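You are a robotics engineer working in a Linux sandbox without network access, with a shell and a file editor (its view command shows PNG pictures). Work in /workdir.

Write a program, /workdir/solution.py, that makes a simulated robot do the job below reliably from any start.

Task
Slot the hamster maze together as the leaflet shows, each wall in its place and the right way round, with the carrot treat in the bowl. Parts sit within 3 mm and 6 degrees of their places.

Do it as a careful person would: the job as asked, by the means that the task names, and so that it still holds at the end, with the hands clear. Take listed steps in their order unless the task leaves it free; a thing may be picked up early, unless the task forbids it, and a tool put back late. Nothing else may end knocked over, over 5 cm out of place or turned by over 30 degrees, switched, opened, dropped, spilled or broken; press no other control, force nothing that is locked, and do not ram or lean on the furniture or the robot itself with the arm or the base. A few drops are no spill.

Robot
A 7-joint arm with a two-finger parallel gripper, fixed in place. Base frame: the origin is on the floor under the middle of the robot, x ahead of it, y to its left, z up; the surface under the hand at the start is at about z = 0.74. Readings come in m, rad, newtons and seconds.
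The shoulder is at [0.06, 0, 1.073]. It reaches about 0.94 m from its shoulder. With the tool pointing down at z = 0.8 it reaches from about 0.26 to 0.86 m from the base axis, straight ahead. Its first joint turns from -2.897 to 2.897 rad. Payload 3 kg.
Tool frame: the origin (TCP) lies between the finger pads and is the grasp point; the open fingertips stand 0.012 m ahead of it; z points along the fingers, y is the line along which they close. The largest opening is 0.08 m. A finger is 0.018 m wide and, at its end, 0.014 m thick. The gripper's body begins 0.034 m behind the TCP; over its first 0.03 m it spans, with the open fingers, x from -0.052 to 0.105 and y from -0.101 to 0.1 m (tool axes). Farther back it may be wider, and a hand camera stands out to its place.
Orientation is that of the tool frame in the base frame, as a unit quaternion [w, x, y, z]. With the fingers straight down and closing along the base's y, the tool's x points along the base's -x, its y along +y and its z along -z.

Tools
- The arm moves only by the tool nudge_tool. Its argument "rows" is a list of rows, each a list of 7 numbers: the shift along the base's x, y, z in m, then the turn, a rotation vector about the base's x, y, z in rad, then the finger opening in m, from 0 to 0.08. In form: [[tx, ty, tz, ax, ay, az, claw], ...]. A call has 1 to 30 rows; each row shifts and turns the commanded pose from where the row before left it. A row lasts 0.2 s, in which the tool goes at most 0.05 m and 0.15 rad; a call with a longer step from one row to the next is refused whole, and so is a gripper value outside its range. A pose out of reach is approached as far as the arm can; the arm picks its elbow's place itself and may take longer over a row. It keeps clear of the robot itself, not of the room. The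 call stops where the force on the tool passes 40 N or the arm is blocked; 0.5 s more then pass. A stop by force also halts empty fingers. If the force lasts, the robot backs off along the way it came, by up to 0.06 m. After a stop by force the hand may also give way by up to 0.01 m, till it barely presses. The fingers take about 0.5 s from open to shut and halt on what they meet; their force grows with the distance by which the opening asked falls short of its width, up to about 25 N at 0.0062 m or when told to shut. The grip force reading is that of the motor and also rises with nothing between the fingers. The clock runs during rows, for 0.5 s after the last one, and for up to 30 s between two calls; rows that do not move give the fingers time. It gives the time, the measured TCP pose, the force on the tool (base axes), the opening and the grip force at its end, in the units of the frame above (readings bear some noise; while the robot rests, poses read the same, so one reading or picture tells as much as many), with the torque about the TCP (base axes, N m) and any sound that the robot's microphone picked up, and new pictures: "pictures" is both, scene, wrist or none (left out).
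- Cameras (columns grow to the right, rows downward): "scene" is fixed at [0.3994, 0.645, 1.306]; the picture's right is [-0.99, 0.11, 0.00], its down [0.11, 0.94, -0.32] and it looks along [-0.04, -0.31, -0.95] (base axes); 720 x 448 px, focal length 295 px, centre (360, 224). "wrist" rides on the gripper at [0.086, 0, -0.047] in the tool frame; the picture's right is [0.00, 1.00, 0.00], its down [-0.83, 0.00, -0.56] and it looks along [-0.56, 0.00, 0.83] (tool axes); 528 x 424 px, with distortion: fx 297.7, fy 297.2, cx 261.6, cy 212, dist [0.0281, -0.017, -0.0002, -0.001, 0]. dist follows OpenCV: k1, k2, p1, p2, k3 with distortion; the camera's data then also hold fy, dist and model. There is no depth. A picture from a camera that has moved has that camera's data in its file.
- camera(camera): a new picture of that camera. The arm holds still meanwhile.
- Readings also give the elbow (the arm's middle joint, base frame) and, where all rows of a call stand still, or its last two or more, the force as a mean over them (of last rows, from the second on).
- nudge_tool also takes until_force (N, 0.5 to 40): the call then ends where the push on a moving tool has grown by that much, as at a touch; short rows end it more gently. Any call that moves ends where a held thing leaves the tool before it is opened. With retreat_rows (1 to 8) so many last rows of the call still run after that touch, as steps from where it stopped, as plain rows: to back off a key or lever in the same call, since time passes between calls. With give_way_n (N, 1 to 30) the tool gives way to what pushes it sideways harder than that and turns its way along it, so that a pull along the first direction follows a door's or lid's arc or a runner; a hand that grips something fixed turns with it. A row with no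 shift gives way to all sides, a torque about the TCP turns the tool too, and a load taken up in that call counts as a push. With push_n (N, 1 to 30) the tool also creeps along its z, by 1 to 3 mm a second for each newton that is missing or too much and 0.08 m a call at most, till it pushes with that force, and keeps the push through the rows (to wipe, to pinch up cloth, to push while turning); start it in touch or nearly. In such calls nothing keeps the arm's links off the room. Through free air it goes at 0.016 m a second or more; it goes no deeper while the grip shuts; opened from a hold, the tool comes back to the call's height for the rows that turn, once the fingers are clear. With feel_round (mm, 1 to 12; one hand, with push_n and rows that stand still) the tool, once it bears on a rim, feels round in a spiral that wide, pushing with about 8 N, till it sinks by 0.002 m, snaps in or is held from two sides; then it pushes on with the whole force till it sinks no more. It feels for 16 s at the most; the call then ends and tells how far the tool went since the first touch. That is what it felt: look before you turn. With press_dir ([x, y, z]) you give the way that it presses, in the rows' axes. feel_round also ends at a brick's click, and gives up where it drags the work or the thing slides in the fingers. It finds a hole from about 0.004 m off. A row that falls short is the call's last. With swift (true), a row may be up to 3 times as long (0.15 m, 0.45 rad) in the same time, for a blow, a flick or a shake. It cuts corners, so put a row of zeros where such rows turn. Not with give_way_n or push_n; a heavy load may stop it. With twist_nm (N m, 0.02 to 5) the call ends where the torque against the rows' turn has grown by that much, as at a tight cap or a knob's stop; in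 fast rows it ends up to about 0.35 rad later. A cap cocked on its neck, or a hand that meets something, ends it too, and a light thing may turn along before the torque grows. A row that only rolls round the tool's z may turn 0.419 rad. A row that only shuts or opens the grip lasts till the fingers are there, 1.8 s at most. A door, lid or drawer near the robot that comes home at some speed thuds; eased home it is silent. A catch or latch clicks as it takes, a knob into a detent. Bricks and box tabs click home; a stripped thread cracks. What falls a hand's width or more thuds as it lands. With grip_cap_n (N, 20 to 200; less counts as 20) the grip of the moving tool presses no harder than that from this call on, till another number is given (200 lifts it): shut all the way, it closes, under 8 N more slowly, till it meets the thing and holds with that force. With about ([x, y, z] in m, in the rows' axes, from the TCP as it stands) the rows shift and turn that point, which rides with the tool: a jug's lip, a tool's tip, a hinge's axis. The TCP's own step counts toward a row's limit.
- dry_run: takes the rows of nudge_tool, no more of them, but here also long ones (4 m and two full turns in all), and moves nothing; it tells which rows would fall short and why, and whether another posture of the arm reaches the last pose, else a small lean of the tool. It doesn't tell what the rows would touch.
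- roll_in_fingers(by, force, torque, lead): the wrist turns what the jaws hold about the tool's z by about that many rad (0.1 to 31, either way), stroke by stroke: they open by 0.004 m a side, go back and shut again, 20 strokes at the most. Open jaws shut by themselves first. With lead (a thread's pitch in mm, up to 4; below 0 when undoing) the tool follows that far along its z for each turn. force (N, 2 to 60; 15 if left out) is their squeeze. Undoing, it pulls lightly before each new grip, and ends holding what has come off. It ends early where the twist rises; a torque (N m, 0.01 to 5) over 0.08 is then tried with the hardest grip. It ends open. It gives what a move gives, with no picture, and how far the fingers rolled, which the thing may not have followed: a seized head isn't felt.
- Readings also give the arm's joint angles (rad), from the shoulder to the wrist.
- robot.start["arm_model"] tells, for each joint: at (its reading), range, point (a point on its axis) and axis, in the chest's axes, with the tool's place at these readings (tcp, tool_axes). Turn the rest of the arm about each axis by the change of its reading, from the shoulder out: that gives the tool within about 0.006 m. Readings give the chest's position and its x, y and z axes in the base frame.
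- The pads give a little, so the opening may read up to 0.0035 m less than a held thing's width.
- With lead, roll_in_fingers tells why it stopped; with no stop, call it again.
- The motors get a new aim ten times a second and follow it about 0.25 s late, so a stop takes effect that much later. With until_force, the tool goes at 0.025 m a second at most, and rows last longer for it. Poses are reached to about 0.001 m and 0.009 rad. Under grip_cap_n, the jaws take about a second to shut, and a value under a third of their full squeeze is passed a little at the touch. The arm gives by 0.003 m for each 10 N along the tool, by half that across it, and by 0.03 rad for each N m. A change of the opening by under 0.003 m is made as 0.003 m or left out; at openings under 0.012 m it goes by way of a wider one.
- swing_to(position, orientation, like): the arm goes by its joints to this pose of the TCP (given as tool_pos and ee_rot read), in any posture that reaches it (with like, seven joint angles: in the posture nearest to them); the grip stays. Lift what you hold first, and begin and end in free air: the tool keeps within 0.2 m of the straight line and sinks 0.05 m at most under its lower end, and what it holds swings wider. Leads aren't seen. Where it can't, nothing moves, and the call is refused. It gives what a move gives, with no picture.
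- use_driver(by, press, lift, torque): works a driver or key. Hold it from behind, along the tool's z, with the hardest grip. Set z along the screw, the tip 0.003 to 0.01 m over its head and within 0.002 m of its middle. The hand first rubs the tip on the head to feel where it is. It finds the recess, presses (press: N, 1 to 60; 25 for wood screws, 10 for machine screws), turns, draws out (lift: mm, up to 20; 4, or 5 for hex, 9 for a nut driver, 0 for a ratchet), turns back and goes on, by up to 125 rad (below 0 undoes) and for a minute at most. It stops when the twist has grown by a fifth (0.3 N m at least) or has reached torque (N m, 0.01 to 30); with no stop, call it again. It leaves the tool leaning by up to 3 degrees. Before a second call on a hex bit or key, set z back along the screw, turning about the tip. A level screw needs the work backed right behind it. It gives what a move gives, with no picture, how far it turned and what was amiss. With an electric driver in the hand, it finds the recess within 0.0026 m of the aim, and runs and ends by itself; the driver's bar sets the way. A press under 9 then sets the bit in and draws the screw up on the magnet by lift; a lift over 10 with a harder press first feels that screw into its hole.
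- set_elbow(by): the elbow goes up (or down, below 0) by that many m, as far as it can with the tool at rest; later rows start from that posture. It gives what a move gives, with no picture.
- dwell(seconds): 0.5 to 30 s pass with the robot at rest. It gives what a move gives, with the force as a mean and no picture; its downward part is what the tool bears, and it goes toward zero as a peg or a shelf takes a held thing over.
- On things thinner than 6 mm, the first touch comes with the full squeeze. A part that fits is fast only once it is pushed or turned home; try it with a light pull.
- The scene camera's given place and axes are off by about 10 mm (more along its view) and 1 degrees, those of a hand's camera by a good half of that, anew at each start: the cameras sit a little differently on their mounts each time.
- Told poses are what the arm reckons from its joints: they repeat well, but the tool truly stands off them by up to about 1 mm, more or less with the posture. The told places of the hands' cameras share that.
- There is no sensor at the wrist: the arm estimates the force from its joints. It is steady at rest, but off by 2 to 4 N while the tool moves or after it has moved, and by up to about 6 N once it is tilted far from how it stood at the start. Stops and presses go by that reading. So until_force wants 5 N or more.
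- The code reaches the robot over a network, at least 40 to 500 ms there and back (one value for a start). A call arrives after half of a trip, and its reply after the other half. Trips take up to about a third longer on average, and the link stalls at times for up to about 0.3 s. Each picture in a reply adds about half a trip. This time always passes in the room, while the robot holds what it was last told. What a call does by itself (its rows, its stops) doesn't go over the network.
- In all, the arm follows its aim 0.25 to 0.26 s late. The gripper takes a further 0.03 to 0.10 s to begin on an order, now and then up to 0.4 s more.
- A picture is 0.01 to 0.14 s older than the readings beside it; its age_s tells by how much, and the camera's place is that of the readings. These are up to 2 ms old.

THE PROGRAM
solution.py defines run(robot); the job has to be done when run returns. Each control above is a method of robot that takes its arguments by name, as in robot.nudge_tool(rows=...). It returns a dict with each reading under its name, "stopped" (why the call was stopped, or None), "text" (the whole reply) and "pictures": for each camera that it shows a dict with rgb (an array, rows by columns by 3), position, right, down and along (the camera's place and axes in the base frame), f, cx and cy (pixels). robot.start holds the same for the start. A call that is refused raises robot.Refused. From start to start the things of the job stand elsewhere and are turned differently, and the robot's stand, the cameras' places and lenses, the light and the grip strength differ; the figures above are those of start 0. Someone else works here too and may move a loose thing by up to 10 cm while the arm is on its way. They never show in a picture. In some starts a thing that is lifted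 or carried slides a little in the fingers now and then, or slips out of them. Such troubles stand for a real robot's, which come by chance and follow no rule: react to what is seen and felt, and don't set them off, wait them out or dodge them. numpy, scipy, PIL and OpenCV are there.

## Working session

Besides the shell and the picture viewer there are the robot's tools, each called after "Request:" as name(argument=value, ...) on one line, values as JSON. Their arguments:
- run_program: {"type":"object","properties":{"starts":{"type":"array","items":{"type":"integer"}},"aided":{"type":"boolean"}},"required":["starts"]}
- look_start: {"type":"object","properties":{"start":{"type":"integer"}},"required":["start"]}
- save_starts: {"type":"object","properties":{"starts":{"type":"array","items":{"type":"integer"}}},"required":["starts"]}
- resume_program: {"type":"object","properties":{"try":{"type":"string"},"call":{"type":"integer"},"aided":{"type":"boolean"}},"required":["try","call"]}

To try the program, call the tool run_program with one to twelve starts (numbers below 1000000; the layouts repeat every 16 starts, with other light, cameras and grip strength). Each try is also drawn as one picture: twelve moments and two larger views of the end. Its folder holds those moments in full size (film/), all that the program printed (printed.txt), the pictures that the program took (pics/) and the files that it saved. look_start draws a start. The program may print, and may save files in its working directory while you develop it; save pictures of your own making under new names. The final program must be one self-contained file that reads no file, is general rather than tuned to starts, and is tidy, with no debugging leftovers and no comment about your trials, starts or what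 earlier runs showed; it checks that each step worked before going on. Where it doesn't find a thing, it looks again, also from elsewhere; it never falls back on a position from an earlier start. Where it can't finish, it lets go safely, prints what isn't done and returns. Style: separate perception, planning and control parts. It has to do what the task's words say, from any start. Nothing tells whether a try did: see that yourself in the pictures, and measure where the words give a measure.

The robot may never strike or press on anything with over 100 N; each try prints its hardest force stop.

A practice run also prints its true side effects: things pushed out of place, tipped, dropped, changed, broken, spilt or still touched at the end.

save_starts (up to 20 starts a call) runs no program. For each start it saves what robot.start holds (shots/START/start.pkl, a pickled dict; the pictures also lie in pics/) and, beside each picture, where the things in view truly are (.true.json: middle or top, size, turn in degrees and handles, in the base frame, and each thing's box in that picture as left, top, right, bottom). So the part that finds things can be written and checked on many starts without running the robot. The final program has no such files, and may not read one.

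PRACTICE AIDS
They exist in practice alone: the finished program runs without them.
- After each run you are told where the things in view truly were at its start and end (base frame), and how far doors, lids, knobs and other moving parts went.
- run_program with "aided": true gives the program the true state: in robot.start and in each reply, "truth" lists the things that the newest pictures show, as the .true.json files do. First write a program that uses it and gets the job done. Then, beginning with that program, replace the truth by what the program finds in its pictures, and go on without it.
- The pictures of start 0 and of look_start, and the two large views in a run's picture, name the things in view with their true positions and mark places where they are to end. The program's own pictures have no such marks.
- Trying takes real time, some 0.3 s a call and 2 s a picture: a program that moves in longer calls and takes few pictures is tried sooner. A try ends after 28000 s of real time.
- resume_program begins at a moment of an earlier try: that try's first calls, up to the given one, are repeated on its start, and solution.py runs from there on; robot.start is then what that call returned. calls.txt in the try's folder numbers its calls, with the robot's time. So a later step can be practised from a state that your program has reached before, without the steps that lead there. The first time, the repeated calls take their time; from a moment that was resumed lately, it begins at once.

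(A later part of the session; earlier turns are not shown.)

```bash
cd /workdir && cat src/50_plan.py
```

```text
# ----------------------------------------------------------------------------------------------
# Planning
# ----------------------------------------------------------------------------------------------

def tool_down(position, yaw=0.0, lean=0.0):
    """Fingers down, closing along x with the camera toward -y; then leant (camera lower) and turned about z."""
    down = np.array([[0, -1, 0, 0], [-1, 0, 0, 0], [0, 0, -1, 0], [0, 0, 0, 1.0]])
    return pose(position, yaw * EZ) @ pose(rotvec=lean * EX) @ down


def camera_at(position, yaw=0.0, lean=0.0):
    return tool_down(position, yaw, lean) @ pose(-MOUNT[:3, 3])


def yaw_of(tool):
    return np.arctan2(-tool[1, 1], -tool[0, 1])


def viewpoint(target, distance, yaw=0.0, lean=0.0, swing=0.0):
    """The tool pose that shows the target from a distance, clear of the fingers; `swing` takes it round to one side."""
    tool = tool_down(target, yaw, lean) @ pose(-MOUNT[:3, 3] - distance * np.array([-0.45, 0, 0.89]))
    return turned(tool, swing * pose(rotvec=yaw * EZ)[:3, 1], target)


class Reach:
    """The arm's kinematics with the elbow straight up, for poses in the board frame."""

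    MARGINS = np.array([0.1, 0.1, 0.1, 0.12, 0.2, 0.15, 0.15])
    LEAST_BEND, NEAREST, MIDDLE = 0.7, 0.26, 0.5

    def __init__(self, start):
        model = start["arm_model"]
        self.chest = pose(start["chest position"])
        self.points, self.axes, self.at = (np.array(model[key], float) for key in ("point", "axis", "at"))
        self.axes = unit(self.axes)
        self.tool = pose(model["tcp"], Rotation.from_matrix(np.array(model["tool_axes"]).T).as_rotvec())
        self.low, self.high = np.array(model["range"]).T + [self.MARGINS, -self.MARGINS]
        self.low[3] = self.LEAST_BEND
        self.board = np.eye(4)

    def forward(self, joints):
        """The tool's pose in the chest's frame, and its Jacobian."""
        frame, points, axes = np.eye(4), [], []
        for point, axis, angle in zip(self.points, self.axes, joints - self.at):
            points.append(apply(frame, point))
            axes.append(frame[:3, :3] @ axis)
            step = pose(rotvec=angle * axis)
            step[:3, 3] = point - step[:3, :3] @ point
            frame = frame @ step
        frame = frame @ self.tool
        return frame, np.hstack([np.cross(axes, frame[:3, 3] - np.array(points)), axes]).T

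    def bearing(self, target):
        position = (inverse(self.chest) @ self.board @ target)[:3, 3] - self.points[0]
        return np.arctan2(position[1], position[0])

    def roll(self, target):
        """About where the last joint stands for this pose."""
        closing = (self.board @ target)[:3, 1]
        middle = (self.low[6] + self.high[6]) / 2
        roll = self.bearing(target) + np.arctan2(closing[0], closing[1])
        return (roll - middle + np.pi) % (2 * np.pi) - np.pi + middle

    def joints(self, target):
        """Joint angles that reach the pose with room to spare, or None."""
        goal = inverse(self.chest) @ self.board @ target
        if np.linalg.norm(goal[:2, 3]) < self.NEAREST:
            return None
        joints = np.clip([self.bearing(target), 0.4, 0, 1.8, 0, 0.9, self.roll(target)], self.low, self.high)
        for _ in range(25):
            frame, jacobian = self.forward(joints)
            error = np.concatenate(difference(goal, frame))
            if np.abs(error).max() < 5e-4:
                return joints
            jacobian[:, 2] = 0
            step = jacobian.T @ np.linalg.solve(jacobian @ jacobian.T + 1e-4 * np.eye(6), error)
            joints = np.clip(joints + step / max(1, np.abs(step).max() / 0.4), self.low, self.high)
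        return None

    def easy(self, target):
        """The pose, moved toward the middle of the arm's range as far as needed to be easily reached, or None."""
        shoulder = apply(inverse(self.board) @ self.chest, self.points[0])
        outward = (target[:3, 3] - shoulder) * (1, 1, 0)
        way = unit(outward) * np.sign(self.MIDDLE - np.linalg.norm(outward))
        for distance in np.arange(0, 0.16, 0.015):
            joints = self.joints(shifted(target, distance * way))
            if joints is not None and joints[3] > 1.0:
                return shifted(target, distance * way)
        return None

    def lifted(self, joints, height):
        """The poses through which the shoulder lifts the tool to a height, as the other joints come off their ends."""
        way, ease = [], np.clip(joints, self.low, self.high) - joints
        for turn in np.arange(0.05, 1.0, 0.05):
            tool, _ = self.forward(joints + min(turn / 0.2, 1) * ease - turn * np.eye(7)[1])
            way.append(inverse(self.board) @ self.chest @ tool)
            if way[-1][2, 3] > height:
                break
        return way

    def route(self, start, goal, step=np.inf):
        """Poses from start to goal, at most about `step` apart, that turn the wrist the way its last joint allows."""
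        turn = (self.bearing(goal) - self.roll(goal)) - (self.bearing(start) - self.roll(start))
        shift, rest = difference(goal, turned(start, turn * EZ))
        rest = pose(rotvec=-turn * EZ)[:3, :3] @ rest
        here = start[:3, 3]
        count = 1 + int(max(abs(turn) / 2.0, (np.linalg.norm(shift) + 0.13 * abs(turn)) / step))
        return [shifted(turned(turned(start, k * rest, here), k * turn * EZ, here), k * shift)
                for k in np.arange(1, count + 1) / count]


def box_points(box, spacing):
    axes = [np.linspace(-half, half, max(int(np.ceil(2 * half / spacing)), 1) + 1) for half in box.half]
    points = np.stack(np.meshgrid(*axes), axis=-1).reshape(-1, 3)
    return apply(box.frame, points[np.any(np.abs(points) > box.half - 1e-9, axis=1)])


HAND_POINTS = np.vstack([box_points(Box.between(low, high), 0.008) for low, high in (
    ((-0.020, -0.101, -0.110), (0.020, 0.101, -0.034)),
    ((-0.052, -0.030, -0.110), (0.035, 0.030, -0.044)),
    ((0.065, -0.022, -0.110), (0.125, 0.022, -0.058)),
    ((0.082, -0.008, -0.058), (0.090, 0.008, -0.046)),
    ((-0.050, -0.050, -0.200), (0.050, 0.050, -0.110)))])
LEAFLET_ROOM = Box.between((-0.25, 0.225, -0.1), (0.35, 0.5, 0.26))
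STEEPEST_LEAN = 68 * DEG
RUN_UP, SHOVE_STEP, SKIM = 0.006, 0.012, 0.0016


@cache
def finger_points(opening):
    return np.vstack([box_points(box, 0.004) for box in finger_boxes(np.eye(4), opening)])


def room_for_hand(tool, openings, obstacles, margin):
    """The least gap between the hand and the obstacles as it comes straight down to a pose; below 0 if too tight."""
    fingers = np.vstack([finger_points(opening) for opening in openings])
    points = apply(tool, np.vstack([HAND_POINTS, fingers]))
    margins = np.repeat([margin, 0.0015], [len(HAND_POINTS), len(fingers)])
    near, room = [box for box in obstacles + [LEAFLET_ROOM] if box.distance(tool[:3, 3]) < 0.25], np.inf
    for (rise, step), box in product(((0.0, 17), (0.0, 1), (0.02, 1), (0.04, 1), (0.07, 1)), near):
        room = min(room, np.min(box.distance(points[::step] + rise * EZ) - margins[::step]))
        if room < 0:
            break
    return room


def travel_heights(way, opening, load, obstacles):
    """How high the TCP has to be along a way for the hand and its load (boxes in the tool frame) to clear all."""
    cell, corner = 0.004, np.array([-0.9, -0.9])
    skyline = np.full((450, 450), TABLE_Z, np.float32)
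    for corners in sorted((box_points(box, np.inf) for box in obstacles), key=lambda corners: corners[:, 2].max()):
        hull = cv2.convexHull(np.int32((corners[:, :2] - corner) / cell))
        cv2.fillConvexPoly(skyline, hull, float(corners[:, 2].max()))
    skyline = ndimage.maximum_filter(skyline, 9)
    points = np.vstack([HAND_POINTS] + [box_points(box, 0.015) for box in finger_boxes(np.eye(4), opening)]
                       + [box_points(box, 0.015) for box in load])
    heights = []
    for tool in way:
        x, y, z = apply(tool, points).T
        rows, columns = np.clip(np.int32(([y, x] - corner[:, None]) / cell), 0, len(skyline) - 1)
        heights.append(np.max(skyline[rows, columns] - z) + tool[2, 3] + 0.015)
    return np.array(heights)


def clears(wall, hold):
    """Whether the hand's body and camera keep clear of the wall that it holds."""
    return wall_box(wall.shape, np.eye(4)).distance(apply(hold, HAND_POINTS)).min() > 0.008


def holds(part):
    """Ways to hold a part, as (cost, the tool's pose in the part's frame)."""
    found = []
    if isinstance(part, Wall):
        for yaw, along, lean, depth in product((90, -90), (0, 5, -5, 10, -10, 30, -30, 40, -40, 50, -50, 60, -60),
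                                               (0, 10, 20, 30), (20, 11)):
            hold = tool_down((along * MM, 0, part.shape.height - depth * MM), yaw * DEG, lean * DEG)
            if clears(part, hold):
                found.append((abs(along) / 30 + lean / 8 + (20 - depth) / 8, hold))
    elif isinstance(part, Post):
        found += [(0, tool_down(POST_NECK_Z * EZ, yaw * DEG)) for yaw in range(0, 360, 15)]
        leans = np.array([0, 20, -20, 45, -45, 55, -55, 65, -65, 88, -88])
        for yaw, lean, back in product(range(0, 360, 30), leans, (0, 8.5, 10)):
            if lean or not back:
                grip = (0, -np.sign(lean) * back * MM, POST_HEAD_Z - 0.004 * (abs(lean) < 30))
                hold = pose(rotvec=yaw * DEG * EZ) @ tool_down(grip, 0, lean * DEG)
                found.append((2 + abs(lean) / 60 + back / 10, hold))
    else:
        bowl = isinstance(part, Bowl)
        fingertip = BOWL_HEIGHT - 0.0125 if bowl else CARROT_SIDE / 2 - 0.007
        yaws = ([(yaw, 0) for yaw in range(0, 360, 15)] if bowl else
                [(yaw + skew, abs(skew) / 15) for yaw in range(0, 360, 90) for skew in (0, 7, -7, 18, -18)])
        for lean in np.array([0, 15, -15, 23, -23, 32, -32, 45, -45]) * DEG:
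            z = fingertip + 0.012 * np.cos(lean) + 0.009 * abs(np.sin(lean))
            for yaw, cost in yaws:
                hold = pose(rotvec=yaw * DEG * EZ) @ tool_down((0, -0.008 * np.sin(lean), z), 0, lean)
                found.append((cost + abs(lean) / (25 * DEG), hold))
    return found


def homes(part, floor):
    """The poses in which a part is at home."""
    if isinstance(part, Wall):
        turns = (0, 180) if part.symmetric else (0,)
    else:
        turns = range(0, 360, 90 if isinstance(part, Carrot) else 15)
    return [floor @ part.home @ pose(rotvec=turn * DEG * EZ) for turn in turns]


def nearest_home(part, floor):
    return min(homes(part, floor), key=lambda home: np.linalg.norm(difference(home, part.frame)[1]))


def at_home(part, floor):
    home = nearest_home(part, floor)
    shift = apply(part.frame, part.middle) - apply(home, part.middle)
    if isinstance(part, Wall):
        return above_home(part, floor) and shift[2] < 0.0022 and abs(part.frame[2, 0]) < DEG
    return np.linalg.norm(shift) < 0.002 and tilt(part.frame) < 5 * DEG


def above_home(part, floor):
    """Whether a wall or a post has entered its place, though it may lean or not be right down."""
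    feet = np.outer((-1, 1), part.shape.half * EX) if isinstance(part, Wall) else np.zeros((1, 3))
    offsets = apply(inverse(nearest_home(part, floor)) @ part.frame, feet) - feet
    return (np.abs(offsets[:, :2]).max() < 0.004 and offsets[:, 2].max() < part.entry - 0.001
            and tilt(part.frame) < 10 * DEG)


def slot_at(frame):
    """The place in a rack slot where a wall at about this pose stands, or None."""
    for slot, turn in product(RACKS[LONG] + RACKS[CROSS], (0, np.pi)):
        slot = slot @ pose(rotvec=turn * EZ)
        (along, across, up), (roll, pitch, yaw) = difference(inverse(slot) @ frame, np.eye(4))
        upright = abs(roll) < 8 * DEG and max(abs(pitch), abs(yaw)) < DEG
        if upright and abs(along) < 0.06 and max(abs(across), abs(up)) < 0.003:
            return slot @ pose(along * EX)
    return None


def free_slots(wall, obstacles):
    """The poses in which a wall can be stood in its rack."""
    slots = [slot @ pose(rotvec=turn * EZ) for slot in RACKS[wall.shape] for turn in (0, np.pi)]
    return [slot for slot in slots
            if all(box.distance(box_points(wall_box(wall.shape, slot), 0.01)).min() > 0.008 for box in obstacles)]


def open_width(part):
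    return part.width + (0.020 if isinstance(part, Wall) else 0.016)


def way_out(part):
    """The first shift of a gripped part. A leaning post may reach through a doorway and is drawn out lengthwise."""
    leaning = isinstance(part, Post) and 15 * DEG < tilt(part.frame) < 70 * DEG
    return 0.09 * part.frame[:3, 2] if leaning else 0.015 * EZ


def way_up(tool, opening, load, obstacles):
    """The small sideways shift after which the hand and its load (a box in the tool frame) rise past everything."""
    def room(shift):
        gaps = [distance_from(obstacles, points + shift + rise * EZ).min() for rise in np.arange(0.005, 0.12, 0.015)]
        return min(*gaps, 0.005) - 0.1 * np.linalg.norm(shift)

    points = apply(tool, np.vstack([HAND_POINTS, finger_points(opening), box_points(load, 0.004)]))
    return max(0 * EZ, *0.009 * compass(8), key=room)


def strain(tool, openings, obstacles, reach, margin=0.006):
    """What it costs to be tight for room, at arm's length, or with the wrist so straight that it may flip over.

    It is infinite where the hand can't get to.
    """
    room = room_for_hand(tool, openings, obstacles, margin) if -tool[2, 2] > np.cos(STEEPEST_LEAN) else -1
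    postures = [reach.joints(shifted(tool, rise * EZ)) for rise in (0, 0.13)] if room >= 0 else [None]
    if any(joints is None for joints in postures):
        return np.inf
    elbow, twist, wrist = postures[0][3:6]
    return 0.5 * max(0.0, 1 - room / 0.005) + 10 * max(0.0, 0.95 - elbow) + 3 * max(0.0, 0.25 - wrist * np.cos(twist))


def feasible(tool, openings, obstacles, reach, margin=0.006):
    return strain(tool, openings, obstacles, reach, margin) < np.inf


def awkward(tool, reach):
    """What it costs to have the wrist turned far, or the tool leaning."""
    lean = np.arccos(-np.clip(tool[2, 2], -1, 1))
    return 0.25 * (reach.roll(tool) + 0.8) ** 2 + lean / (60 * DEG) + 3 * abs(tool[2, 1])


def plan_carry(part, candidates, goals, obstacles, reach):
    """The best hold with which the part can be taken and set at one of the goals: (hold, goal) or None."""
    best_cost, best = np.inf, None
    for cost, hold in sorted(((cost + awkward(part.frame @ hold, reach), hold) for cost, hold in candidates),
                             key=lambda item: item[0]):
        if cost >= best_cost:
            break
        cost += strain(part.frame @ hold, (open_width(part), part.width), obstacles, reach)
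        for goal in sorted(goals, key=lambda goal: awkward(goal @ hold, reach)):
            total = cost + 0.3 * awkward(goal @ hold, reach)
            if total >= best_cost:
                break
            total += strain(goal @ hold, [part.width + LOOSE], obstacles, reach)
< truncated lines 303-308 >
...l=0, leans=(0, 8)):
    """Holds of a lying wall by two edges that are `width` apart, on either side of the spot (x, z) on its face.

    Each is (cost, the tool's pose, the tool's pose in the wall's frame, width).
    """
    up, depth = np.sign(frame[2, 1]), max(0.002, (width / 2 + 0.008) * np.sin(abs(roll) * DEG))
    tips = pose((x, up * THICKNESS / 2, z), -up * 90 * DEG * EX) @ pose(-depth * EZ, roll * DEG * EY)
    for turn, lean in product((0, 180), np.unique(np.outer((-1, 1), leans))):
        corner = np.sign(lean) * FINGER_HALF * (abs(lean) > 15)
        hold = tips @ tool_down(np.zeros(3), (yaw + turn) * DEG, lean * DEG) @ pose((-corner, 0, -FINGERTIP))
        yield cost + abs(abs(lean) - leans[0]) / 10, frame @ hold, hold, width


def edge_holds(wall, _):
    """Firm holds of a lying wall: by an end and the doorway next to it, or by its top and foot if it is low enough."""
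    shape = wall.shape
    leg = shape.half - shape.bays[-1] - DOOR_HALF
    ends = (-1, wall.doors[0]), (1, wall.doors[-1])
    for (side, door), z in product(ends, np.arange(0.004, shape.door_height - 0.027, 0.004)):
        if door:
            yield from edge_hold(0, wall.frame, side * (shape.half - leg / 2), z, leg)
    for x in np.arange(-0.096, 0.1, 0.012):
        if shape.height < WIDE_OPEN - 0.006 and not wall.in_doorway(x * EX, -0.002):
            yield from edge_hold(1 + abs(x) / 0.1, wall.frame, x, shape.height / 2, shape.height, 90)


def lying(frame):
    return abs(frame[2, 1]) > 0.8


def pressed(shape, frame, spot, obstacles):
    """The pose into which a lying wall tips when a spot on it is pressed down."""
    card = grid(np.linspace(MM - shape.half, shape.half - MM, 54), [0], np.linspace(MM, shape.height - MM, 21))
    under, sky = apply(frame, card) - THICKNESS / 2 * EZ, 100.0
    drops = (np.array([box.entered(sky * EZ, under) for box in obstacles]) - 1) * sky
    drops = np.where(drops > -THICKNESS, drops, np.inf).min(axis=0).clip(max=0.1)
    *slope, drop = linprog(-EZ, np.c_[(card - spot)[:, ::2], np.ones(len(card))], drops, bounds=(None, None)).x
    return shifted(turned(frame, np.cross(EZ, frame[:3, :3:2] @ slope), apply(frame, spot)), -drop * EZ)


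def slit_holds(wall, obstacles):
    """Holds of a lying wall for which the tool is tilted, so that one fingertip's edge can be pressed into a slit.

    The other finger goes on the wall's end next to the slit, or on the long edge across from the slit's mouth.
    """
    shape, (low, high) = wall.shape, wall.shape.slot_span
    inward = 1 if low == 0 else -1
    bottom, edge = (high, shape.height) if low == 0 else (low, 0.0)
    for slot in shape.slots:
        frame = pressed(shape, wall.frame, (slot, 0, bottom - inward * 0.013), obstacles)
        cost = np.linalg.norm(difference(frame, wall.frame)[1]) / (8 * DEG)
        if abs(slot) < 0.07:
            z, width = (bottom + edge) / 2, abs(edge - bottom)
            yield from edge_hold(cost + abs(slot) / 0.04, frame, slot, z, width, 90, leans=(35, 28))
            continue
        tab, side = shape.half - abs(slot) - THICKNESS / 2, np.sign(slot)
        for z in bottom - inward * np.arange(0.012, high - low, 0.003):
            frame = pressed(shape, wall.frame, (slot - side * 0.008, 0, z), obstacles)
            cost = abs(z - (low + high) / 2) / 0.01 + np.linalg.norm(difference(frame, wall.frame)[1]) / (8 * DEG)
            for roll in (30, 26, 22, 18):
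                yield from edge_hold(cost + (30 - roll) / 8, frame, side * (shape.half - 0.007), z, tab, 0, side * roll)


def edge_opening(width):
    return min(width + 0.012, WIDE_OPEN)


def trestle_places(wall, floor, obstacles):
    """Poses for a lying wall on top of the walls in the cross rack or in the maze, with its top edge jutting out."""
    x, y, z = LONG.half + 0.02, np.mean(GROOVE_Y[2:] if wall.shape is LONG else GROOVE_Y), SEAT_Z + LONG.height
    edges = [floor @ pose((side * x, y, z), side * 90 * DEG * EZ) for side in (-1, 1)]
    if wall.shape is LONG:
        edges.insert(0, pose((RACKS[CROSS][2][0, 3], -CROSS.half, BOARD_Z + CROSS.height)))
    over = pose(rotvec=np.pi * (wall.frame[2, 1] < 0) * EZ)
    places = [edge @ pose(THICKNESS / 2 * EZ, 90 * DEG * EX) @ over @ pose(-wall.shape.height * EZ) for edge in edges]
    return [place for place in places if np.allclose(pressed(wall.shape, place, wall.middle, obstacles), place, 0, 0.02)]


def plan_lifting(candidates, places, obstacles, reach):
    """The best way to lift a lying wall by its edges to one of the places: (tool pose, hold, width, place) or None."""
    for _, tool, hold, width in sorted(candidates, key=lambda item: item[0] + awkward(item[1], reach)):
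        if feasible(tool, (edge_opening(width), width), obstacles, reach, 0.002):
            for place in places():
                if feasible(shifted(place, 0.004 * EZ) @ hold, [width + LOOSE], obstacles, reach, 0.002):
                    return tool, hold, width, place
    return None


def plan_pinch(wall, slots, obstacles, reach):
    """How to take a fallen wall by its faces at its top edge, for one of the slots. The tool may be steeper than it.

    Returns the tool's pose as the jaws shut, their opening before, and the hold that results as they rise, or None.
    """
    shape, axis = wall.shape, np.cross(wall.frame[:3, 2], wall.frame[:3, 1] * np.sign(wall.frame[2, 1]))
    places = shape.bays + shape.slots + tuple(np.outer((-1, 1), shape.half + np.array([-0.005, 0.0])).flat)
    candidates = product(np.array([20, 11]) * MM, np.array([0, 12, 24, 28, 32, 36, 40]) * DEG, places,
                         np.array([0, 15, -15, 30, -30]) * DEG, (90 * DEG, -90 * DEG))
    ranked = sorted(candidates, key=lambda c: -c[0] / 0.004 + c[1] / 0.3 + abs(c[2]) / 0.1 + abs(c[3]) / 0.3)
    for depth, skew, x, lean, yaw in ranked:
        hold = tool_down((x, 0, shape.height - depth), yaw, lean)
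        tool = turned(wall.frame @ hold, skew * axis, apply(wall.frame, hold[:3, 3]))
        opening = open_width(wall) + 0.035 * np.sin(skew)
        if wall.in_doorway(hold[:3, 3] - EZ * FINGERTIP / np.cos(skew), 0.002) or not clears(wall, hold):
            continue
        if (feasible(tool, (opening, wall.width), obstacles, reach)
                and any(feasible(slot @ hold, [wall.width + LOOSE], obstacles, reach) for slot in slots)):
            return tool, opening, hold
    return None


def shove_way(frame, edge):
    """The level direction in which a wall is pushed at one of its edges."""
    return -unit(frame[:3, :3] @ edge * (1, 1, 0))


def shove_touches(wall, edge, obstacles, reach):
    """The poses in which shut fingers can touch a fallen wall's edge, which is given from the wall's middle."""
    shape, frame, way, far = wall.shape, wall.frame, shove_way(wall.frame, edge), 100.0
    across = shape.height / 2 * EZ if edge[0] else shape.half * EX
    shares = (0, 0.3, -0.3, 0.6, -0.6) if lying(frame) else (0.6, 0.3, 0, -0.3)
    aside, box = 0.007 * np.sign(frame[2, 1]) * frame[:3, 1] * (1, 1, 0), wall_box(shape, frame)
    for share, lean, yaw in product(shares, np.array([0, 15, -15, 30, -30]) * DEG, np.array([0, 180, 90, -90]) * DEG):
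        spot = wall.middle + edge + share * across
        tip = apply(frame, spot) + aside
        tip[2] = max(tip[2] - 0.006, ground_level(tip) + SKIM + FINGER_HALF * abs(np.sin(lean)))
        tool = tool_down(tip, np.arctan2(way[1], way[0]) + yaw, lean) @ pose(-FINGERTIP * EZ)
        ahead = far * (box.entered(tip - far * way, apply(tool, finger_points(0.0))).min() - 1)
        if ahead < 0 and not wall.in_doorway(spot):
            if feasible(shifted(tool, (ahead - RUN_UP) * way), [0.0], obstacles + [box], reach):
                yield shifted(tool, ahead * way)


def shove_ends(wall, way, obstacles):
    """The poses that a fallen wall goes through as it is pushed along, for as long as it is not blocked or falls."""
    def gaps(frame):
        return np.array([box.distance(apply(frame, card)).min() for box in obstacles])

    card, frame = box_points(wall_box(wall.shape, np.eye(4)), 0.002), wall.frame
    least = np.minimum(gaps(frame), 0) - 0.0009
    for _ in range(11):
        frame = shifted(frame, SHOVE_STEP * way)
        if lying(wall.frame):
            frame = shifted(frame, SHOVE_STEP * max(-frame[:3, 1] @ way / frame[2, 1], 0) * EZ)
            for _ in range(3):
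                frame = pressed(wall.shape, frame, wall.middle, obstacles)
        falls = (apply(wall.frame, wall.middle) - apply(frame, wall.middle))[2] > 0.02
        if falls or np.any(gaps(shifted(frame, MM * EZ)) < least):
            return
        yield frame


def plan_shoves(wall, obstacles, reach):
    """Ways to push a fallen wall with shut fingers, the shortest first: (the tool's poses, where the wall ends).

    A wall that leans is only pushed lengthwise. Where the ground steps up, the fingers rise ahead of it and take the
    wall's edge with them.
    """
    found, halves = [], [wall.shape.half * EX] + ([wall.middle] if lying(wall.frame) else [])
    for edge in (side * half for half in halves for side in (-1, 1)):
        way = shove_way(wall.frame, edge)
        paths = [[shifted(tool, -RUN_UP * way), tool] for tool in shove_touches(wall, edge, obstacles, reach)]
        for end in shove_ends(wall, way, obstacles):
            for path in paths:
                tips = apply(path[-1], finger_points(0.0))
                step = ground_level(apply(path[-1], FINGERTIP * EZ) + 0.04 * way) + SKIM - tips[:, 2].min()
                path.append(shifted(path[-1], SHOVE_STEP * way + max(step, 0) * EZ))
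            paths = [path for path in paths if feasible(path[-1], [0.0], obstacles, reach)]
            if not paths:
                break
            found.append((paths[0].copy(), end))
    return sorted(found, key=lambda shove: len(shove[0]))


def plan_righting(wall, obstacles, reach):
    """How shut fingers that press on its end take a wall upright whose foot is wedged in the mouth of a slot.

    Returns their poses and the way in which they press, or None.
    """
    frame = wall.frame
    turn = -np.arctan2(frame[2, 1], frame[2, 2]) * frame[:3, 0]
    if lying(frame) or tilt(frame) > 60 * DEG or frame[2, 3] > RAIL_Z + 0.003:
        return None
    if slot_at(at_height(turned(frame, turn), BOARD_Z)) is None:
        return None
    for edge in np.outer((-1, 1), wall.shape.half * EX):
        way = shove_way(frame, edge)
        for tool in shove_touches(wall, edge, obstacles, reach):
            spot = apply(inverse(frame) @ tool, FINGERTIP * EZ) + 0.007 * EZ
            arc = [shifted(tool, apply(turned(frame, share * turn), spot) - apply(frame, spot))
                   for share in np.linspace(0, 1, 9)]
            if all(feasible(shifted(tool, 0.02 * way), [0.0], obstacles, reach) for tool in arc[4::4]):
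                return arc, way
    return None


def openness(wall, frame, others):
    """How far from the other parts the freest stretch of a wall is."""
    return distance_from(others, apply(frame, wall.middle + np.outer(wall.shape.slots, EX))).max()


def plan_tipping(bowl, obstacles, reach):
    """A hold and a goal that turn a bowl which is not upright far enough for it to fall onto its next side."""
    candidates = [(back / 10, shifted(tool_down(bowl.middle, yaw, lean * DEG), back * MM * bowl.frame[2, :3]))
                  for yaw, lean, back in product((0, np.pi), range(-180, 180, 5), (3, 8))]
    middle = apply(bowl.frame, bowl.middle)
    goal = shifted(turned(bowl.frame, -60 * DEG * bowl.frame[:3, 0], middle), 0.006 * EZ)
    return plan_carry(bowl, candidates, [goal], obstacles, reach)


def slides(part, obstacles):
    """The ways in which a part can be slid, as lists of poses, those that end most in the open first.

    A lying post swings about its tip, and never over a step, from which it would roll away; other parts go straight.
    """
    def room(frame):
        return min(box.distance(apply(frame, body)).min() for box in standing + [LEAFLET_ROOM])

    if isinstance(part, Post):
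        ways = [[turned(part.frame, side * turn * DEG * EZ) for turn in range(0, 100, 10)]
                for side in (-1, 1)]
    else:
        ways = [[shifted(part.frame, length * MM * way) for length in range(0, 160, 10)] for way in compass(24)]
    box = part.boxes(np.eye(4))[-1]
    body, start, found = box_points(box, 0.01), (part.frame @ box.frame)[:3, 3], []
    bottom = apply(part.frame, body)[:, 2].min()
    standing = [box for box in obstacles if box_points(box, np.inf)[:, 2].max() > bottom + 0.005]
    for way in ways:
        for count, frame in enumerate(way[1:], 2):
            end = apply(frame, body).mean(axis=0)
            if room(frame) < min(room(part.frame), 0.003) - MM or end[1] < min(start[1], TABLE_EDGE_Y + 0.04):
                break
            drop = ground_level(start) - ground_level(end + 0.02 * unit(end - start))
            if drop and isinstance(part, Post):
                break
            found.append((0.3 * np.linalg.norm(end - start) + abs(drop) - min(room(frame), 0.07), way[:count]))
    return [way for _, way in sorted(found, key=lambda item: item[0]) if len(way) > 2]


def plan_rakes(part, post, obstacles, reach):
    """Ways to slide a small part with a post's tip, in or behind it: (hold, the post's poses, where the part ends)."""
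    inside = isinstance(part, Bowl) and tilt(part.frame) < 20 * DEG
    if isinstance(part, Post):
        contacts, radius = np.outer((0.09, 0.07), EZ), POST_RADIUS
    else:
        contacts, radius = [part.middle], 0.6 * part.width
    upright = [(cost, hold) for cost, hold in holds(post) if cost == 0]
    for way, contact in product(slides(part, obstacles), contacts):
        points = np.array([apply(frame, contact) for frame in way])
        back = np.full(len(way), POST_RADIUS - BOWL_BORE if inside else POST_RADIUS + radius)
        back[0] = 0 if inside else back[0] + 0.0025
        tips = points - back[:, None] * unit(np.gradient(points, axis=0)) - min(radius / 2, 0.006) * EZ
        if min(box.distance(tips + POST_RADIUS * EZ).min() for box in obstacles) > POST_RADIUS + 0.0007:
            goals = [pose(tips[0], turn * DEG * EZ) for turn in range(0, 360, 30)]
            plan = plan_carry(post, upright, goals, obstacles, reach)
            if plan:
                yield plan[0], [shifted(plan[1], tip - tips[0]) for tip in tips], way[-1]


def resting_places(post, obstacles):
    """Free places on the board where a post can be laid down."""
    places = [axis_frame((x, y, BOARD_Z + 0.006), unit(way + 0.04 * EZ)) @ pose(-post.middle)
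              for x, y in ((-0.215, -0.115), (0.215, -0.135), (0.3, -0.135)) for way in compass(12)]
    axis = np.linspace(0, POST_HEIGHT, 12)[:, None] * EZ
    return [place for place in places if all(ground_level(point) == BOARD_Z for point in apply(place, axis))
            and all(box.distance(apply(place, axis) + 0.008 * EZ).min() > 0.01 for box in obstacles)]
```

```bash
cd /workdir && cat src/70_job.py | sed -n 1,380p
```

```text
# ----------------------------------------------------------------------------------------------
# The job
# ----------------------------------------------------------------------------------------------

FLOOR_VIEWS = [viewpoint((0, -0.02, 0), 0.30, 0, -10 * DEG), viewpoint((0.11, -0.04, 0), 0.27, 0, -25 * DEG),
               viewpoint((-0.11, -0.04, 0), 0.27, 0, -25 * DEG), viewpoint((0, -0.02, 0), 0.22, 90 * DEG),
               viewpoint((0, -0.02, 0), 0.22, -45 * DEG)]
RACK_VIEWS = {LONG: camera_at((-0.303, -0.09, 0.235)), CROSS: camera_at((0.14, 0.0, 0.195), -90 * DEG)}
OVERVIEWS = {shape: [viewpoint((x, 0.01, 0), 0.40, 0, lean * DEG, swing * DEG)
                     for lean, swing in ((-3, 16), (-22, -16))]
             for shape, x in ((LONG, -0.15), (CROSS, 0.13))}
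SEARCH_PLACES = np.array([(x, y, BOARD_Z) for y in (-0.15, 0.05) for x in (-0.22, 0.17, 0.0, -0.42, 0.38)])
ATTEMPTS = 18
SEATED, SWING_HEIGHT = 0.0025, 0.35


class Job:
    """Builds the maze. It keeps track of where each part is, and has perception, planning and the arm work together.

    `latest` holds the overviews that are still up to date, and `before` those from before a wall was moved.
    """

    def __init__(self, robot):
        self.start = robot.start
        self.arm, self.reach = Arm(robot), Reach(robot.start)
        self.parts, self.done = leaflet_parts(), []
        self.survey = self.held = None
        self.latest, self.before = {}, {}
        kinds = (self.walls(LONG), RACKS[LONG]), (self.walls(CROSS), RACKS[CROSS]), (self.posts(), POST_STANDS)
        for kind, frames in kinds:
            for part, frame in zip(kind, frames):
                part.frame = frame

    def walls(self, shape):
        return [part for part in self.parts if isinstance(part, Wall) and part.shape is shape]

    def posts(self):
        return [part for part in self.parts if isinstance(part, Post)]

    def others(self, *parts):
        return [box for other in self.parts if other not in parts and other.frame is not None
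                for box in other.boxes(other.frame)]

    def alike(self, post):
        return [wall_box(wall.shape, wall.frame, 0.002) for wall in self.walls(LONG) + self.walls(CROSS)
                if wall.colour == post.colour]

    def obstacles(self, part=None):
        return fixed_boxes() + self.others(part)

    # Getting about

    def way_to(self, goal):
        """The way up, across and down to a pose, over everything on the board.

        Small parts would roll off the table if they fell far or near its edge. So the bowl and the carrot are
        carried low, and a post over the middle of the board.
        """
        arm, part = self.arm, self.held and self.held.part
        corners = [arm.aim, goal]
        if isinstance(part, Post) and abs(goal[0, 3] - arm.aim[0, 3]) > 0.05:
            inner = [shifted(tool, max(-0.01 - tool[1, 3], 0) * EY) for tool in corners]
            corners[1:1] = [tool for tool in inner if self.reach.joints(at_height(tool, 0.22)) is not None]
        way = [arm.aim] + [tool for leg in pairwise(corners) for tool in self.reach.route(*leg, 0.015)]
        sags = (0, self.held.sag) if part else ()
        load = [box for sag in sags for box in part.boxes(shifted(self.held.in_hand, sag * EZ))]
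        heights = travel_heights(way, arm.opening, load, self.obstacles(part))
        if isinstance(part, (Bowl, Carrot)):
            return [at_height(tool, z) for tool, z in zip(way, ndimage.maximum_filter1d(heights, 5))] + [goal]
        corners = [at_height(tool, max(heights.max(), tool[2, 3])) for tool in corners]
        return [corners[0]] + [tool for leg in pairwise(corners) for tool in self.reach.route(*leg)] + [goal]

    def travel(self, goal):
        """Goes to a pose. If a joint comes to its end on the way, the arm is lifted and swung into a better posture."""
        arm = self.arm
        stopped = arm.move(*self.way_to(goal), rest=2)
        if stopped == arm.OUT_OF_REACH and (above := self.reach.easy(at_height(goal, SWING_HEIGHT))) is not None:
            arm.move(*self.reach.lifted(arm.joints, SWING_HEIGHT))
            if arm.tool[2, 3] > SWING_HEIGHT - 0.08:
                arm.swing(above, self.reach.joints(above))
                stopped = arm.move(*self.way_to(goal), rest=2)
        if stopped:
            raise Trouble(f"the arm was stopped on its way ({stopped})")
        arm.settle()

    def go_to_look(self, tools):
        """Goes to the first of these poses that can be reached, or near it."""
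        for tool in tools:
            tool = self.reach.easy(tool)
            if tool is not None:
                least, = travel_heights([tool], self.arm.opening, [], self.obstacles())
                return self.travel(at_height(tool, max(tool[2, 3], least)))
        raise Trouble("a place to look from is out of reach")

    def look(self, part=None):
        return self.survey.sighted(self.survey.view(self.arm.look(), self.others(part)))

    def look_at(self, point, distance, yaw, part=None, swing=0.0):
        """A view of a point, with the wrist near a given yaw, from where nothing known is in the way if that can be."""
        tools = [viewpoint(point, distance, yaw + turn * DEG, lean * DEG, swing)
                 for lean in (0, -24) for turn in (0, 30, -30, 60, -60, 90, -90)]
        around = point + 0.01 * np.array([EX, -EX, EY, -EY])
        self.go_to_look(sorted(tools, key=lambda tool: hidden(self.others(part), tool @ MOUNT, around).sum()))
        return self.look(part)

    def look_twice(self, part, distance):
        point, yaw = apply(part.frame, part.middle), yaw_of(self.arm.aim)
        return [self.look_at(point, distance, yaw, part, swing * DEG) for swing in (-20, 20)]

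    def overview(self, rack, part=None):
        """Two views of the maze and a rack, always from the same places. They also show whether anything has slid."""
        pictures = []
        for tool in OVERVIEWS[rack]:
            self.go_to_look([tool])
            pictures.append(self.arm.look())
        move = self.survey.follow(pictures, self.others(part))
        self.set_board(self.survey.board)
        for placed in self.done:
            placed.frame = move @ placed.frame
        self.latest = {rack: [self.survey.view(picture, self.others(part)) for picture in pictures]}
        return [self.survey.sighted(view) for view in self.latest[rack]]

    # Finding things

    def set_board(self, board):
        self.arm.frame = self.reach.board = board

    def find_maze_floor(self):
        """Finds the board roughly in the first pictures, and then exactly from several places over the maze floor."""
        arm = self.arm
        pictures = [Picture(self.start["pictures"][name], arm.gap) for name in ("scene", "wrist")]
        self.set_board(find_board(pictures, arm.tool))
        for _ in range(3):
            pictures = []
            for tool in FLOOR_VIEWS:
                self.go_to_look([tool, FLOOR_VIEWS[0]])
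                pictures.append(arm.look())
                if len(pictures) == 1:
                    self.set_board(match_floor(pictures[0], arm.frame))
            boards = [arm.frame @ pose(grooves * (GROOVE_Y[1] - GROOVE_Y[0]) * EY) for grooves in (0, -1, 1)]
            surveys = [Survey(pictures, board, self.others()) for board in boards]
            self.survey = max(surveys, key=lambda survey: survey.quality)
            self.set_board(self.survey.board)
            if self.survey.quality > 0.65:
                arm.skew = self.survey.skew
                return
        raise Trouble("The maze floor was not found.")

    def read_rack(self, shape):
        """Tells which wall stands where in a rack, and which way round. Of two alike, the inner one goes first."""
        views = self.overview(shape)
        self.go_to_look([RACK_VIEWS[shape]])
        close = self.look()
        walls, slots = self.walls(shape), RACKS[shape]
        colours = np.array([wall_colour(close, shape, slot) for slot in slots])
        misfit = np.linalg.norm(np.array([PAINTS[wall.colour] for wall in walls])[:, None] - colours, axis=2)
        in_order = np.outer(range(len(walls)), range(len(slots)))
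        for wall, k in zip(walls, linear_sum_assignment(misfit - 1e-6 * in_order)[1]):
            wall.frame = slots[k]
        for wall in walls:
            for view in views + [close]:
                view.blockers = self.others(wall) + finger_boxes(view.tool, view.picture.gap, 0.001)
            frame, _ = place_in_slot(views + [close], shape, wall.frame)
            wall.frame = wall.rest = right_way_round(wall, close, frame)

    def read_stands(self):
        """Tells which post is in which stand."""
        self.go_to_look([viewpoint(np.mean([stand[:3, 3] for stand in POST_STANDS], axis=0) + 0.066 * EZ, 0.22)])
        view = self.look()
        redness = [hues(view.colours(apply(stand, POST_HEAD_Z * EZ))[0])[0] for stand in POST_STANDS]
        for post in self.posts():
            post.frame = POST_STANDS[(np.argmax if post.colour == "red" else np.argmin)(redness)]

    def find_small(self, part, near):
        """Looks for the bowl, the carrot or a post, first near a point and then all over the board."""
        locate = {Bowl: locate_bowl, Carrot: locate_carrot, Post: locate_post}[type(part)]
        for place in sorted(SEARCH_PLACES, key=lambda place: np.linalg.norm(place - near)):
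            views = []
            for swing in (-12, 12) if isinstance(part, Post) else (0,):
                self.go_to_look([viewpoint(place, 0.3 + 0.04 * isinstance(part, Post), swing=swing * DEG)])
                views.append(self.look(part))
            spots = head_spots(part, self.alike(part), *views) if isinstance(part, Post) else ground_spots(part, *views)
            for spot in spots[:3]:
                close = [self.look_at(spot, 0.18, 30 * DEG, part, swing * DEG) for swing in (-15, 15)]
                frame, share = locate(part, views + close, spot)
                if share > 0.4:
                    return frame
        return None

    def read_slot(self, wall, slot):
        """The pose of a wall that stands in a rack slot."""
        views = self.overview(wall.shape, wall)
        self.go_to_look([RACK_VIEWS[wall.shape]])
        return place_in_slot(views + [self.look(wall)], wall.shape, slot)[0]

    def find_wall(self, wall):
        """Looks for a wall where it came from, and then wherever its paint newly shows."""
        for rack, before in self.before.items():
            views = self.overview(rack, wall)
            if rack is wall.shape and still_there(wall, views, before):
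                return self.read_slot(wall, slot_at(wall.rest))
            rough = search_wall(wall, views, before)
            frame = self.look_over(wall, views, rough) if on_table(rough[:3, 3]) else None
            if frame is not None:
                return frame if slot_at(frame) is None else self.read_slot(wall, slot_at(frame))
        return None

    def look_over(self, wall, views, rough):
        """The pose of a wall that is near a rough pose, from these views and closer ones, or None."""
        for yaw, enough in ((30, 0.65), (-60, 0.45)):
            middle = apply(rough, wall.middle)
            views += [self.look_at(middle, 0.27, yaw * DEG, wall, swing * DEG) for swing in (-22, 22)]
            frame, share = locate_wall(wall, views, rough)
            if share > enough:
                return frame
        return None

    def find(self, part):
        """Finds a part again, beginning where it was last seen."""
        last, part.frame = part.frame, None
        if last is not None and not isinstance(part, Wall):
            self.overview(LONG)
        near = SEARCH_PLACES[int(isinstance(part, Carrot))] if last is None else apply(last, part.middle)
        part.frame = self.find_wall(part) if isinstance(part, Wall) else self.find_small(part, near)
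        if part.frame is None:
            raise Trouble(f"the {part.name} was not found")

    def check(self, part):
        """Looks whether a part is where it was left, and notes its pose. Returns whether it is."""
        if isinstance(part, Carrot):
            bowl = self.parts[0]
            return carrot_in_bowl(part, self.look_at(part.frame[:3, 3], 0.16, yaw_of(self.arm.aim), part), bowl.frame)
        views = self.overview(part.shape, part) if isinstance(part, Wall) else self.look_twice(part, 0.17)
        frame, share = confirm(part, views, part.frame)
        if share > 0.3:
            part.frame = frame
        return share > 0.3

    # Moving a part

    def clasp(self, part):
        if self.arm.grip(0.0):
            raise Trouble(f"the {part.name} stood in the way of a finger")
        if not part.least_gap < self.arm.gap < 1.5 * part.width:
            raise Trouble(f"the {part.name} is not in the fingers")

    def take(self, part, hold):
        """Grips a part and lifts it a little. A part that is not held in a rack is first checked to be still there."""
        arm, self.latest = self.arm, {}
        arm.opening = open_width(part)
        self.travel(shifted(part.frame @ hold, 0.042 * (part.frame[:3, 2] if isinstance(part, Wall) else EZ)))
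        if not isinstance(part, Wall):
            view = self.survey.view(arm.look(), self.others(part))
            if view.shows(box_points(part.boxes(part.frame)[-1], 0.005)).mean() > 0.8:
                spread = (0.001, 0.001, 0.0003, 0, 0, 0)
                frame, share = fit_pose(cues_of(part, [view]), [part.frame], spread, part.middle)
                if share < 0.3:
                    raise Trouble(f"the {part.name} is no longer where it was")
                part.frame = frame
                arm.move(shifted(frame @ hold, 0.030 * EZ), rest=0)
        if arm.move(part.frame @ hold, pace=0.01, until_force=6):
            raise Trouble(f"the fingers met something at the {part.name}")
        self.clasp(part)
        if not isinstance(part, Wall):
            part.rest = as_held(part, part.frame, hold)
        self.held = follow(part, self.survey.view(arm.look(), []))
        arm.move(shifted(arm.aim, way_out(part)), pace=0.008, rest=0)

    def carry_over(self, goal, height):
        self.travel(shifted(goal, (height + self.held.sag + 0.01) * EZ) @ inverse(self.held.in_hand))

    def release(self, frame):
        arm, part, self.held = self.arm, self.held.part, None
        part.frame = frame
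        arm.grip(max(arm.gap, part.width) + LOOSE)
        arm.move(shifted(arm.aim, 0.04 * EZ), pace=0.01, rest=0)

    def sight_load(self):
        """Where the held part is now."""
        part = self.held.part
        if self.arm.gap < part.least_gap:
            raise Trouble("it slipped out of the fingers")
        view = self.survey.view(self.arm.look(), self.others(part))
        if not self.held.measure(view):
            raise Trouble("it slid in the fingers")
        frame = view.tool @ self.held.in_hand
        view.blockers += part.boxes(frame)
        over_floor = ground_level(frame[:3, 3]) == 0
        part.frame = self.survey.sighted(view, floor=over_floor, rails=not over_floor).tool @ self.held.in_hand
        return part.frame

    def bring(self, target, rounds):
        """Moves the held part to a pose, by sight."""
        arm = self.arm
        for _ in range(rounds):
            frame = self.sight_load()
            shift, turn = difference(target, frame)
            if np.abs(shift[:2]).max() < 0.0003 and np.abs(turn).max() < 0.15 * DEG and abs(shift[2]) < 0.002:
                break
            if arm.move(shifted(turned(arm.aim, turn, frame[:3, 3]), shift), pace=0.015, rest=2, until_force=12):
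                raise Trouble("it met something on its way")

    # Setting a part into its place

    def work_in(self, goal, along, across):
        """Rubs the held part to and fro under a light push so that it drops in."""
        tool, yaw = self.arm.aim, 0.3 * across / 0.1 * isinstance(self.held.part, Wall)
        steps = [(0, across, 0), (along, 0, yaw), (0, -across, 0), (-along, 0, -yaw), (0, across / 2, 0), (0, 0, 0)]
        way = [shifted(turned(tool, turn * EZ, goal[:3, 3]), goal[:3, :2] @ (x, y)) for x, y, turn in steps]
        self.arm.rub(way, 5.0)

    def rises(self, goal):
        """How far each lower corner of the held part is above its place."""
        part = self.held.part
        if isinstance(part, Wall):
            return apply(inverse(goal) @ self.sight_load(), np.outer((-1, 1), part.shape.half * EX))[:, 2]
        return np.full(2, (self.arm.tool @ self.held.in_hand)[2, 3] - goal[2, 3])

    def sink(self, goal, entry):
        """Pushes the held part down into its place for as long as it makes headway. Returns its corners' rises."""
        arm, part = self.arm, self.held.part
        force, rises = 9.0 if isinstance(part, Wall) else 6.0, np.full(2, np.inf)
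        for tries_left in (3, 2, 1, 0):
            seated = (goal @ inverse(self.held.in_hand))[2, 3]
            if arm.aim[2, 3] < seated + 0.025 or not arm.lower(seated + 0.008, force):
                arm.lower(seated - 0.005, force, pace=0.002)
            before, rises = rises, self.rises(goal)
            caught_on_end = entry < 0.02 and np.ptp(rises) > 0.004
            stuck = rises.sum() > before.sum() - 0.002 and not caught_on_end
            if rises.max() < SEATED or isinstance(part, Post) or stuck or not tries_left:
                break
            if caught_on_end:
                nudge = (0.0012 * np.sign(rises[0] - rises[1]), 0, 0.004)
                arm.move(shifted(arm.aim, goal[:3, :3] @ nudge), rest=2)
            elif rises.max() < min(entry - 0.004, 0.025):
                self.work_in(goal, 0.0005, 0.0005)
            else:
                self.work_in(goal, 0.0012, 0.0015)
        return rises

    def seat(self, goal, entry):
        """Sets the held part, from above, into a place that it enters by `entry`. Returns the pose it has got to.

        A wall that sticks deep in the other walls' slits is left there, as drawing it out would lift them too.
        """
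        arm, part = self.arm, self.held.part
        hover = shifted(goal, (entry + 0.004) * EZ)
        for along, across in np.array(part.aims) * MM:
            self.bring(hover @ pose((along, across, 0)), 3)
            if isinstance(part, Carrot):
                arm.lower((goal @ inverse(self.held.in_hand))[2, 3])
                return goal
            rises = self.sink(goal, entry)
            if rises.max() < (SEATED if isinstance(part, Wall) else entry / 2):
                return goal
            if rises.max() < entry / 3 or rises.min() < SEATED and rises.max() < min(entry, 0.012) - 0.0015:
                return part.frame
            arm.move(shifted(arm.aim, (entry + 0.008 - rises.min()) * EZ), pace=0.01, rest=2)
        if isinstance(part, Wall):
            self.overview(part.shape, part)
        raise Trouble(f"the {part.name} does not go into its place")

    def press_home(self, wall):
        """Presses on a wall that stands too high in its place, its higher end first, and feels how high it is then."""
        arm, home, rises = self.arm, nearest_home(wall, self.survey.floor), []
        arm.opening = 0.0
        spots = [(wall.shape.bays[k], 0, wall.shape.height + FINGERTIP) for k in (0, -1)]
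        for spot in sorted(spots, key=lambda spot: -apply(wall.frame, spot)[2]):
            top = apply(home, spot)
            tool = min((tool_down(top, yaw * DEG) for yaw in range(-135, 180, 45)),
                       key=lambda tool: strain(shifted(tool, 0.004 * EZ), [0.0], self.obstacles(wall), self.reach)
                       + awkward(tool, self.reach))
            self.travel(at_height(tool, apply(wall.frame, spot)[2] + 0.02))
            arm.lower(top[2] - 0.004, 12.0)
            arm.press(15.0)
            rises.append(arm.tool[2, 3] - top[2])
            arm.move(shifted(arm.aim, 0.02 * EZ), rest=0)
        wall.frame = shifted(home, max(*rises, 0.0) * EZ)

    def straighten(self, post):
```

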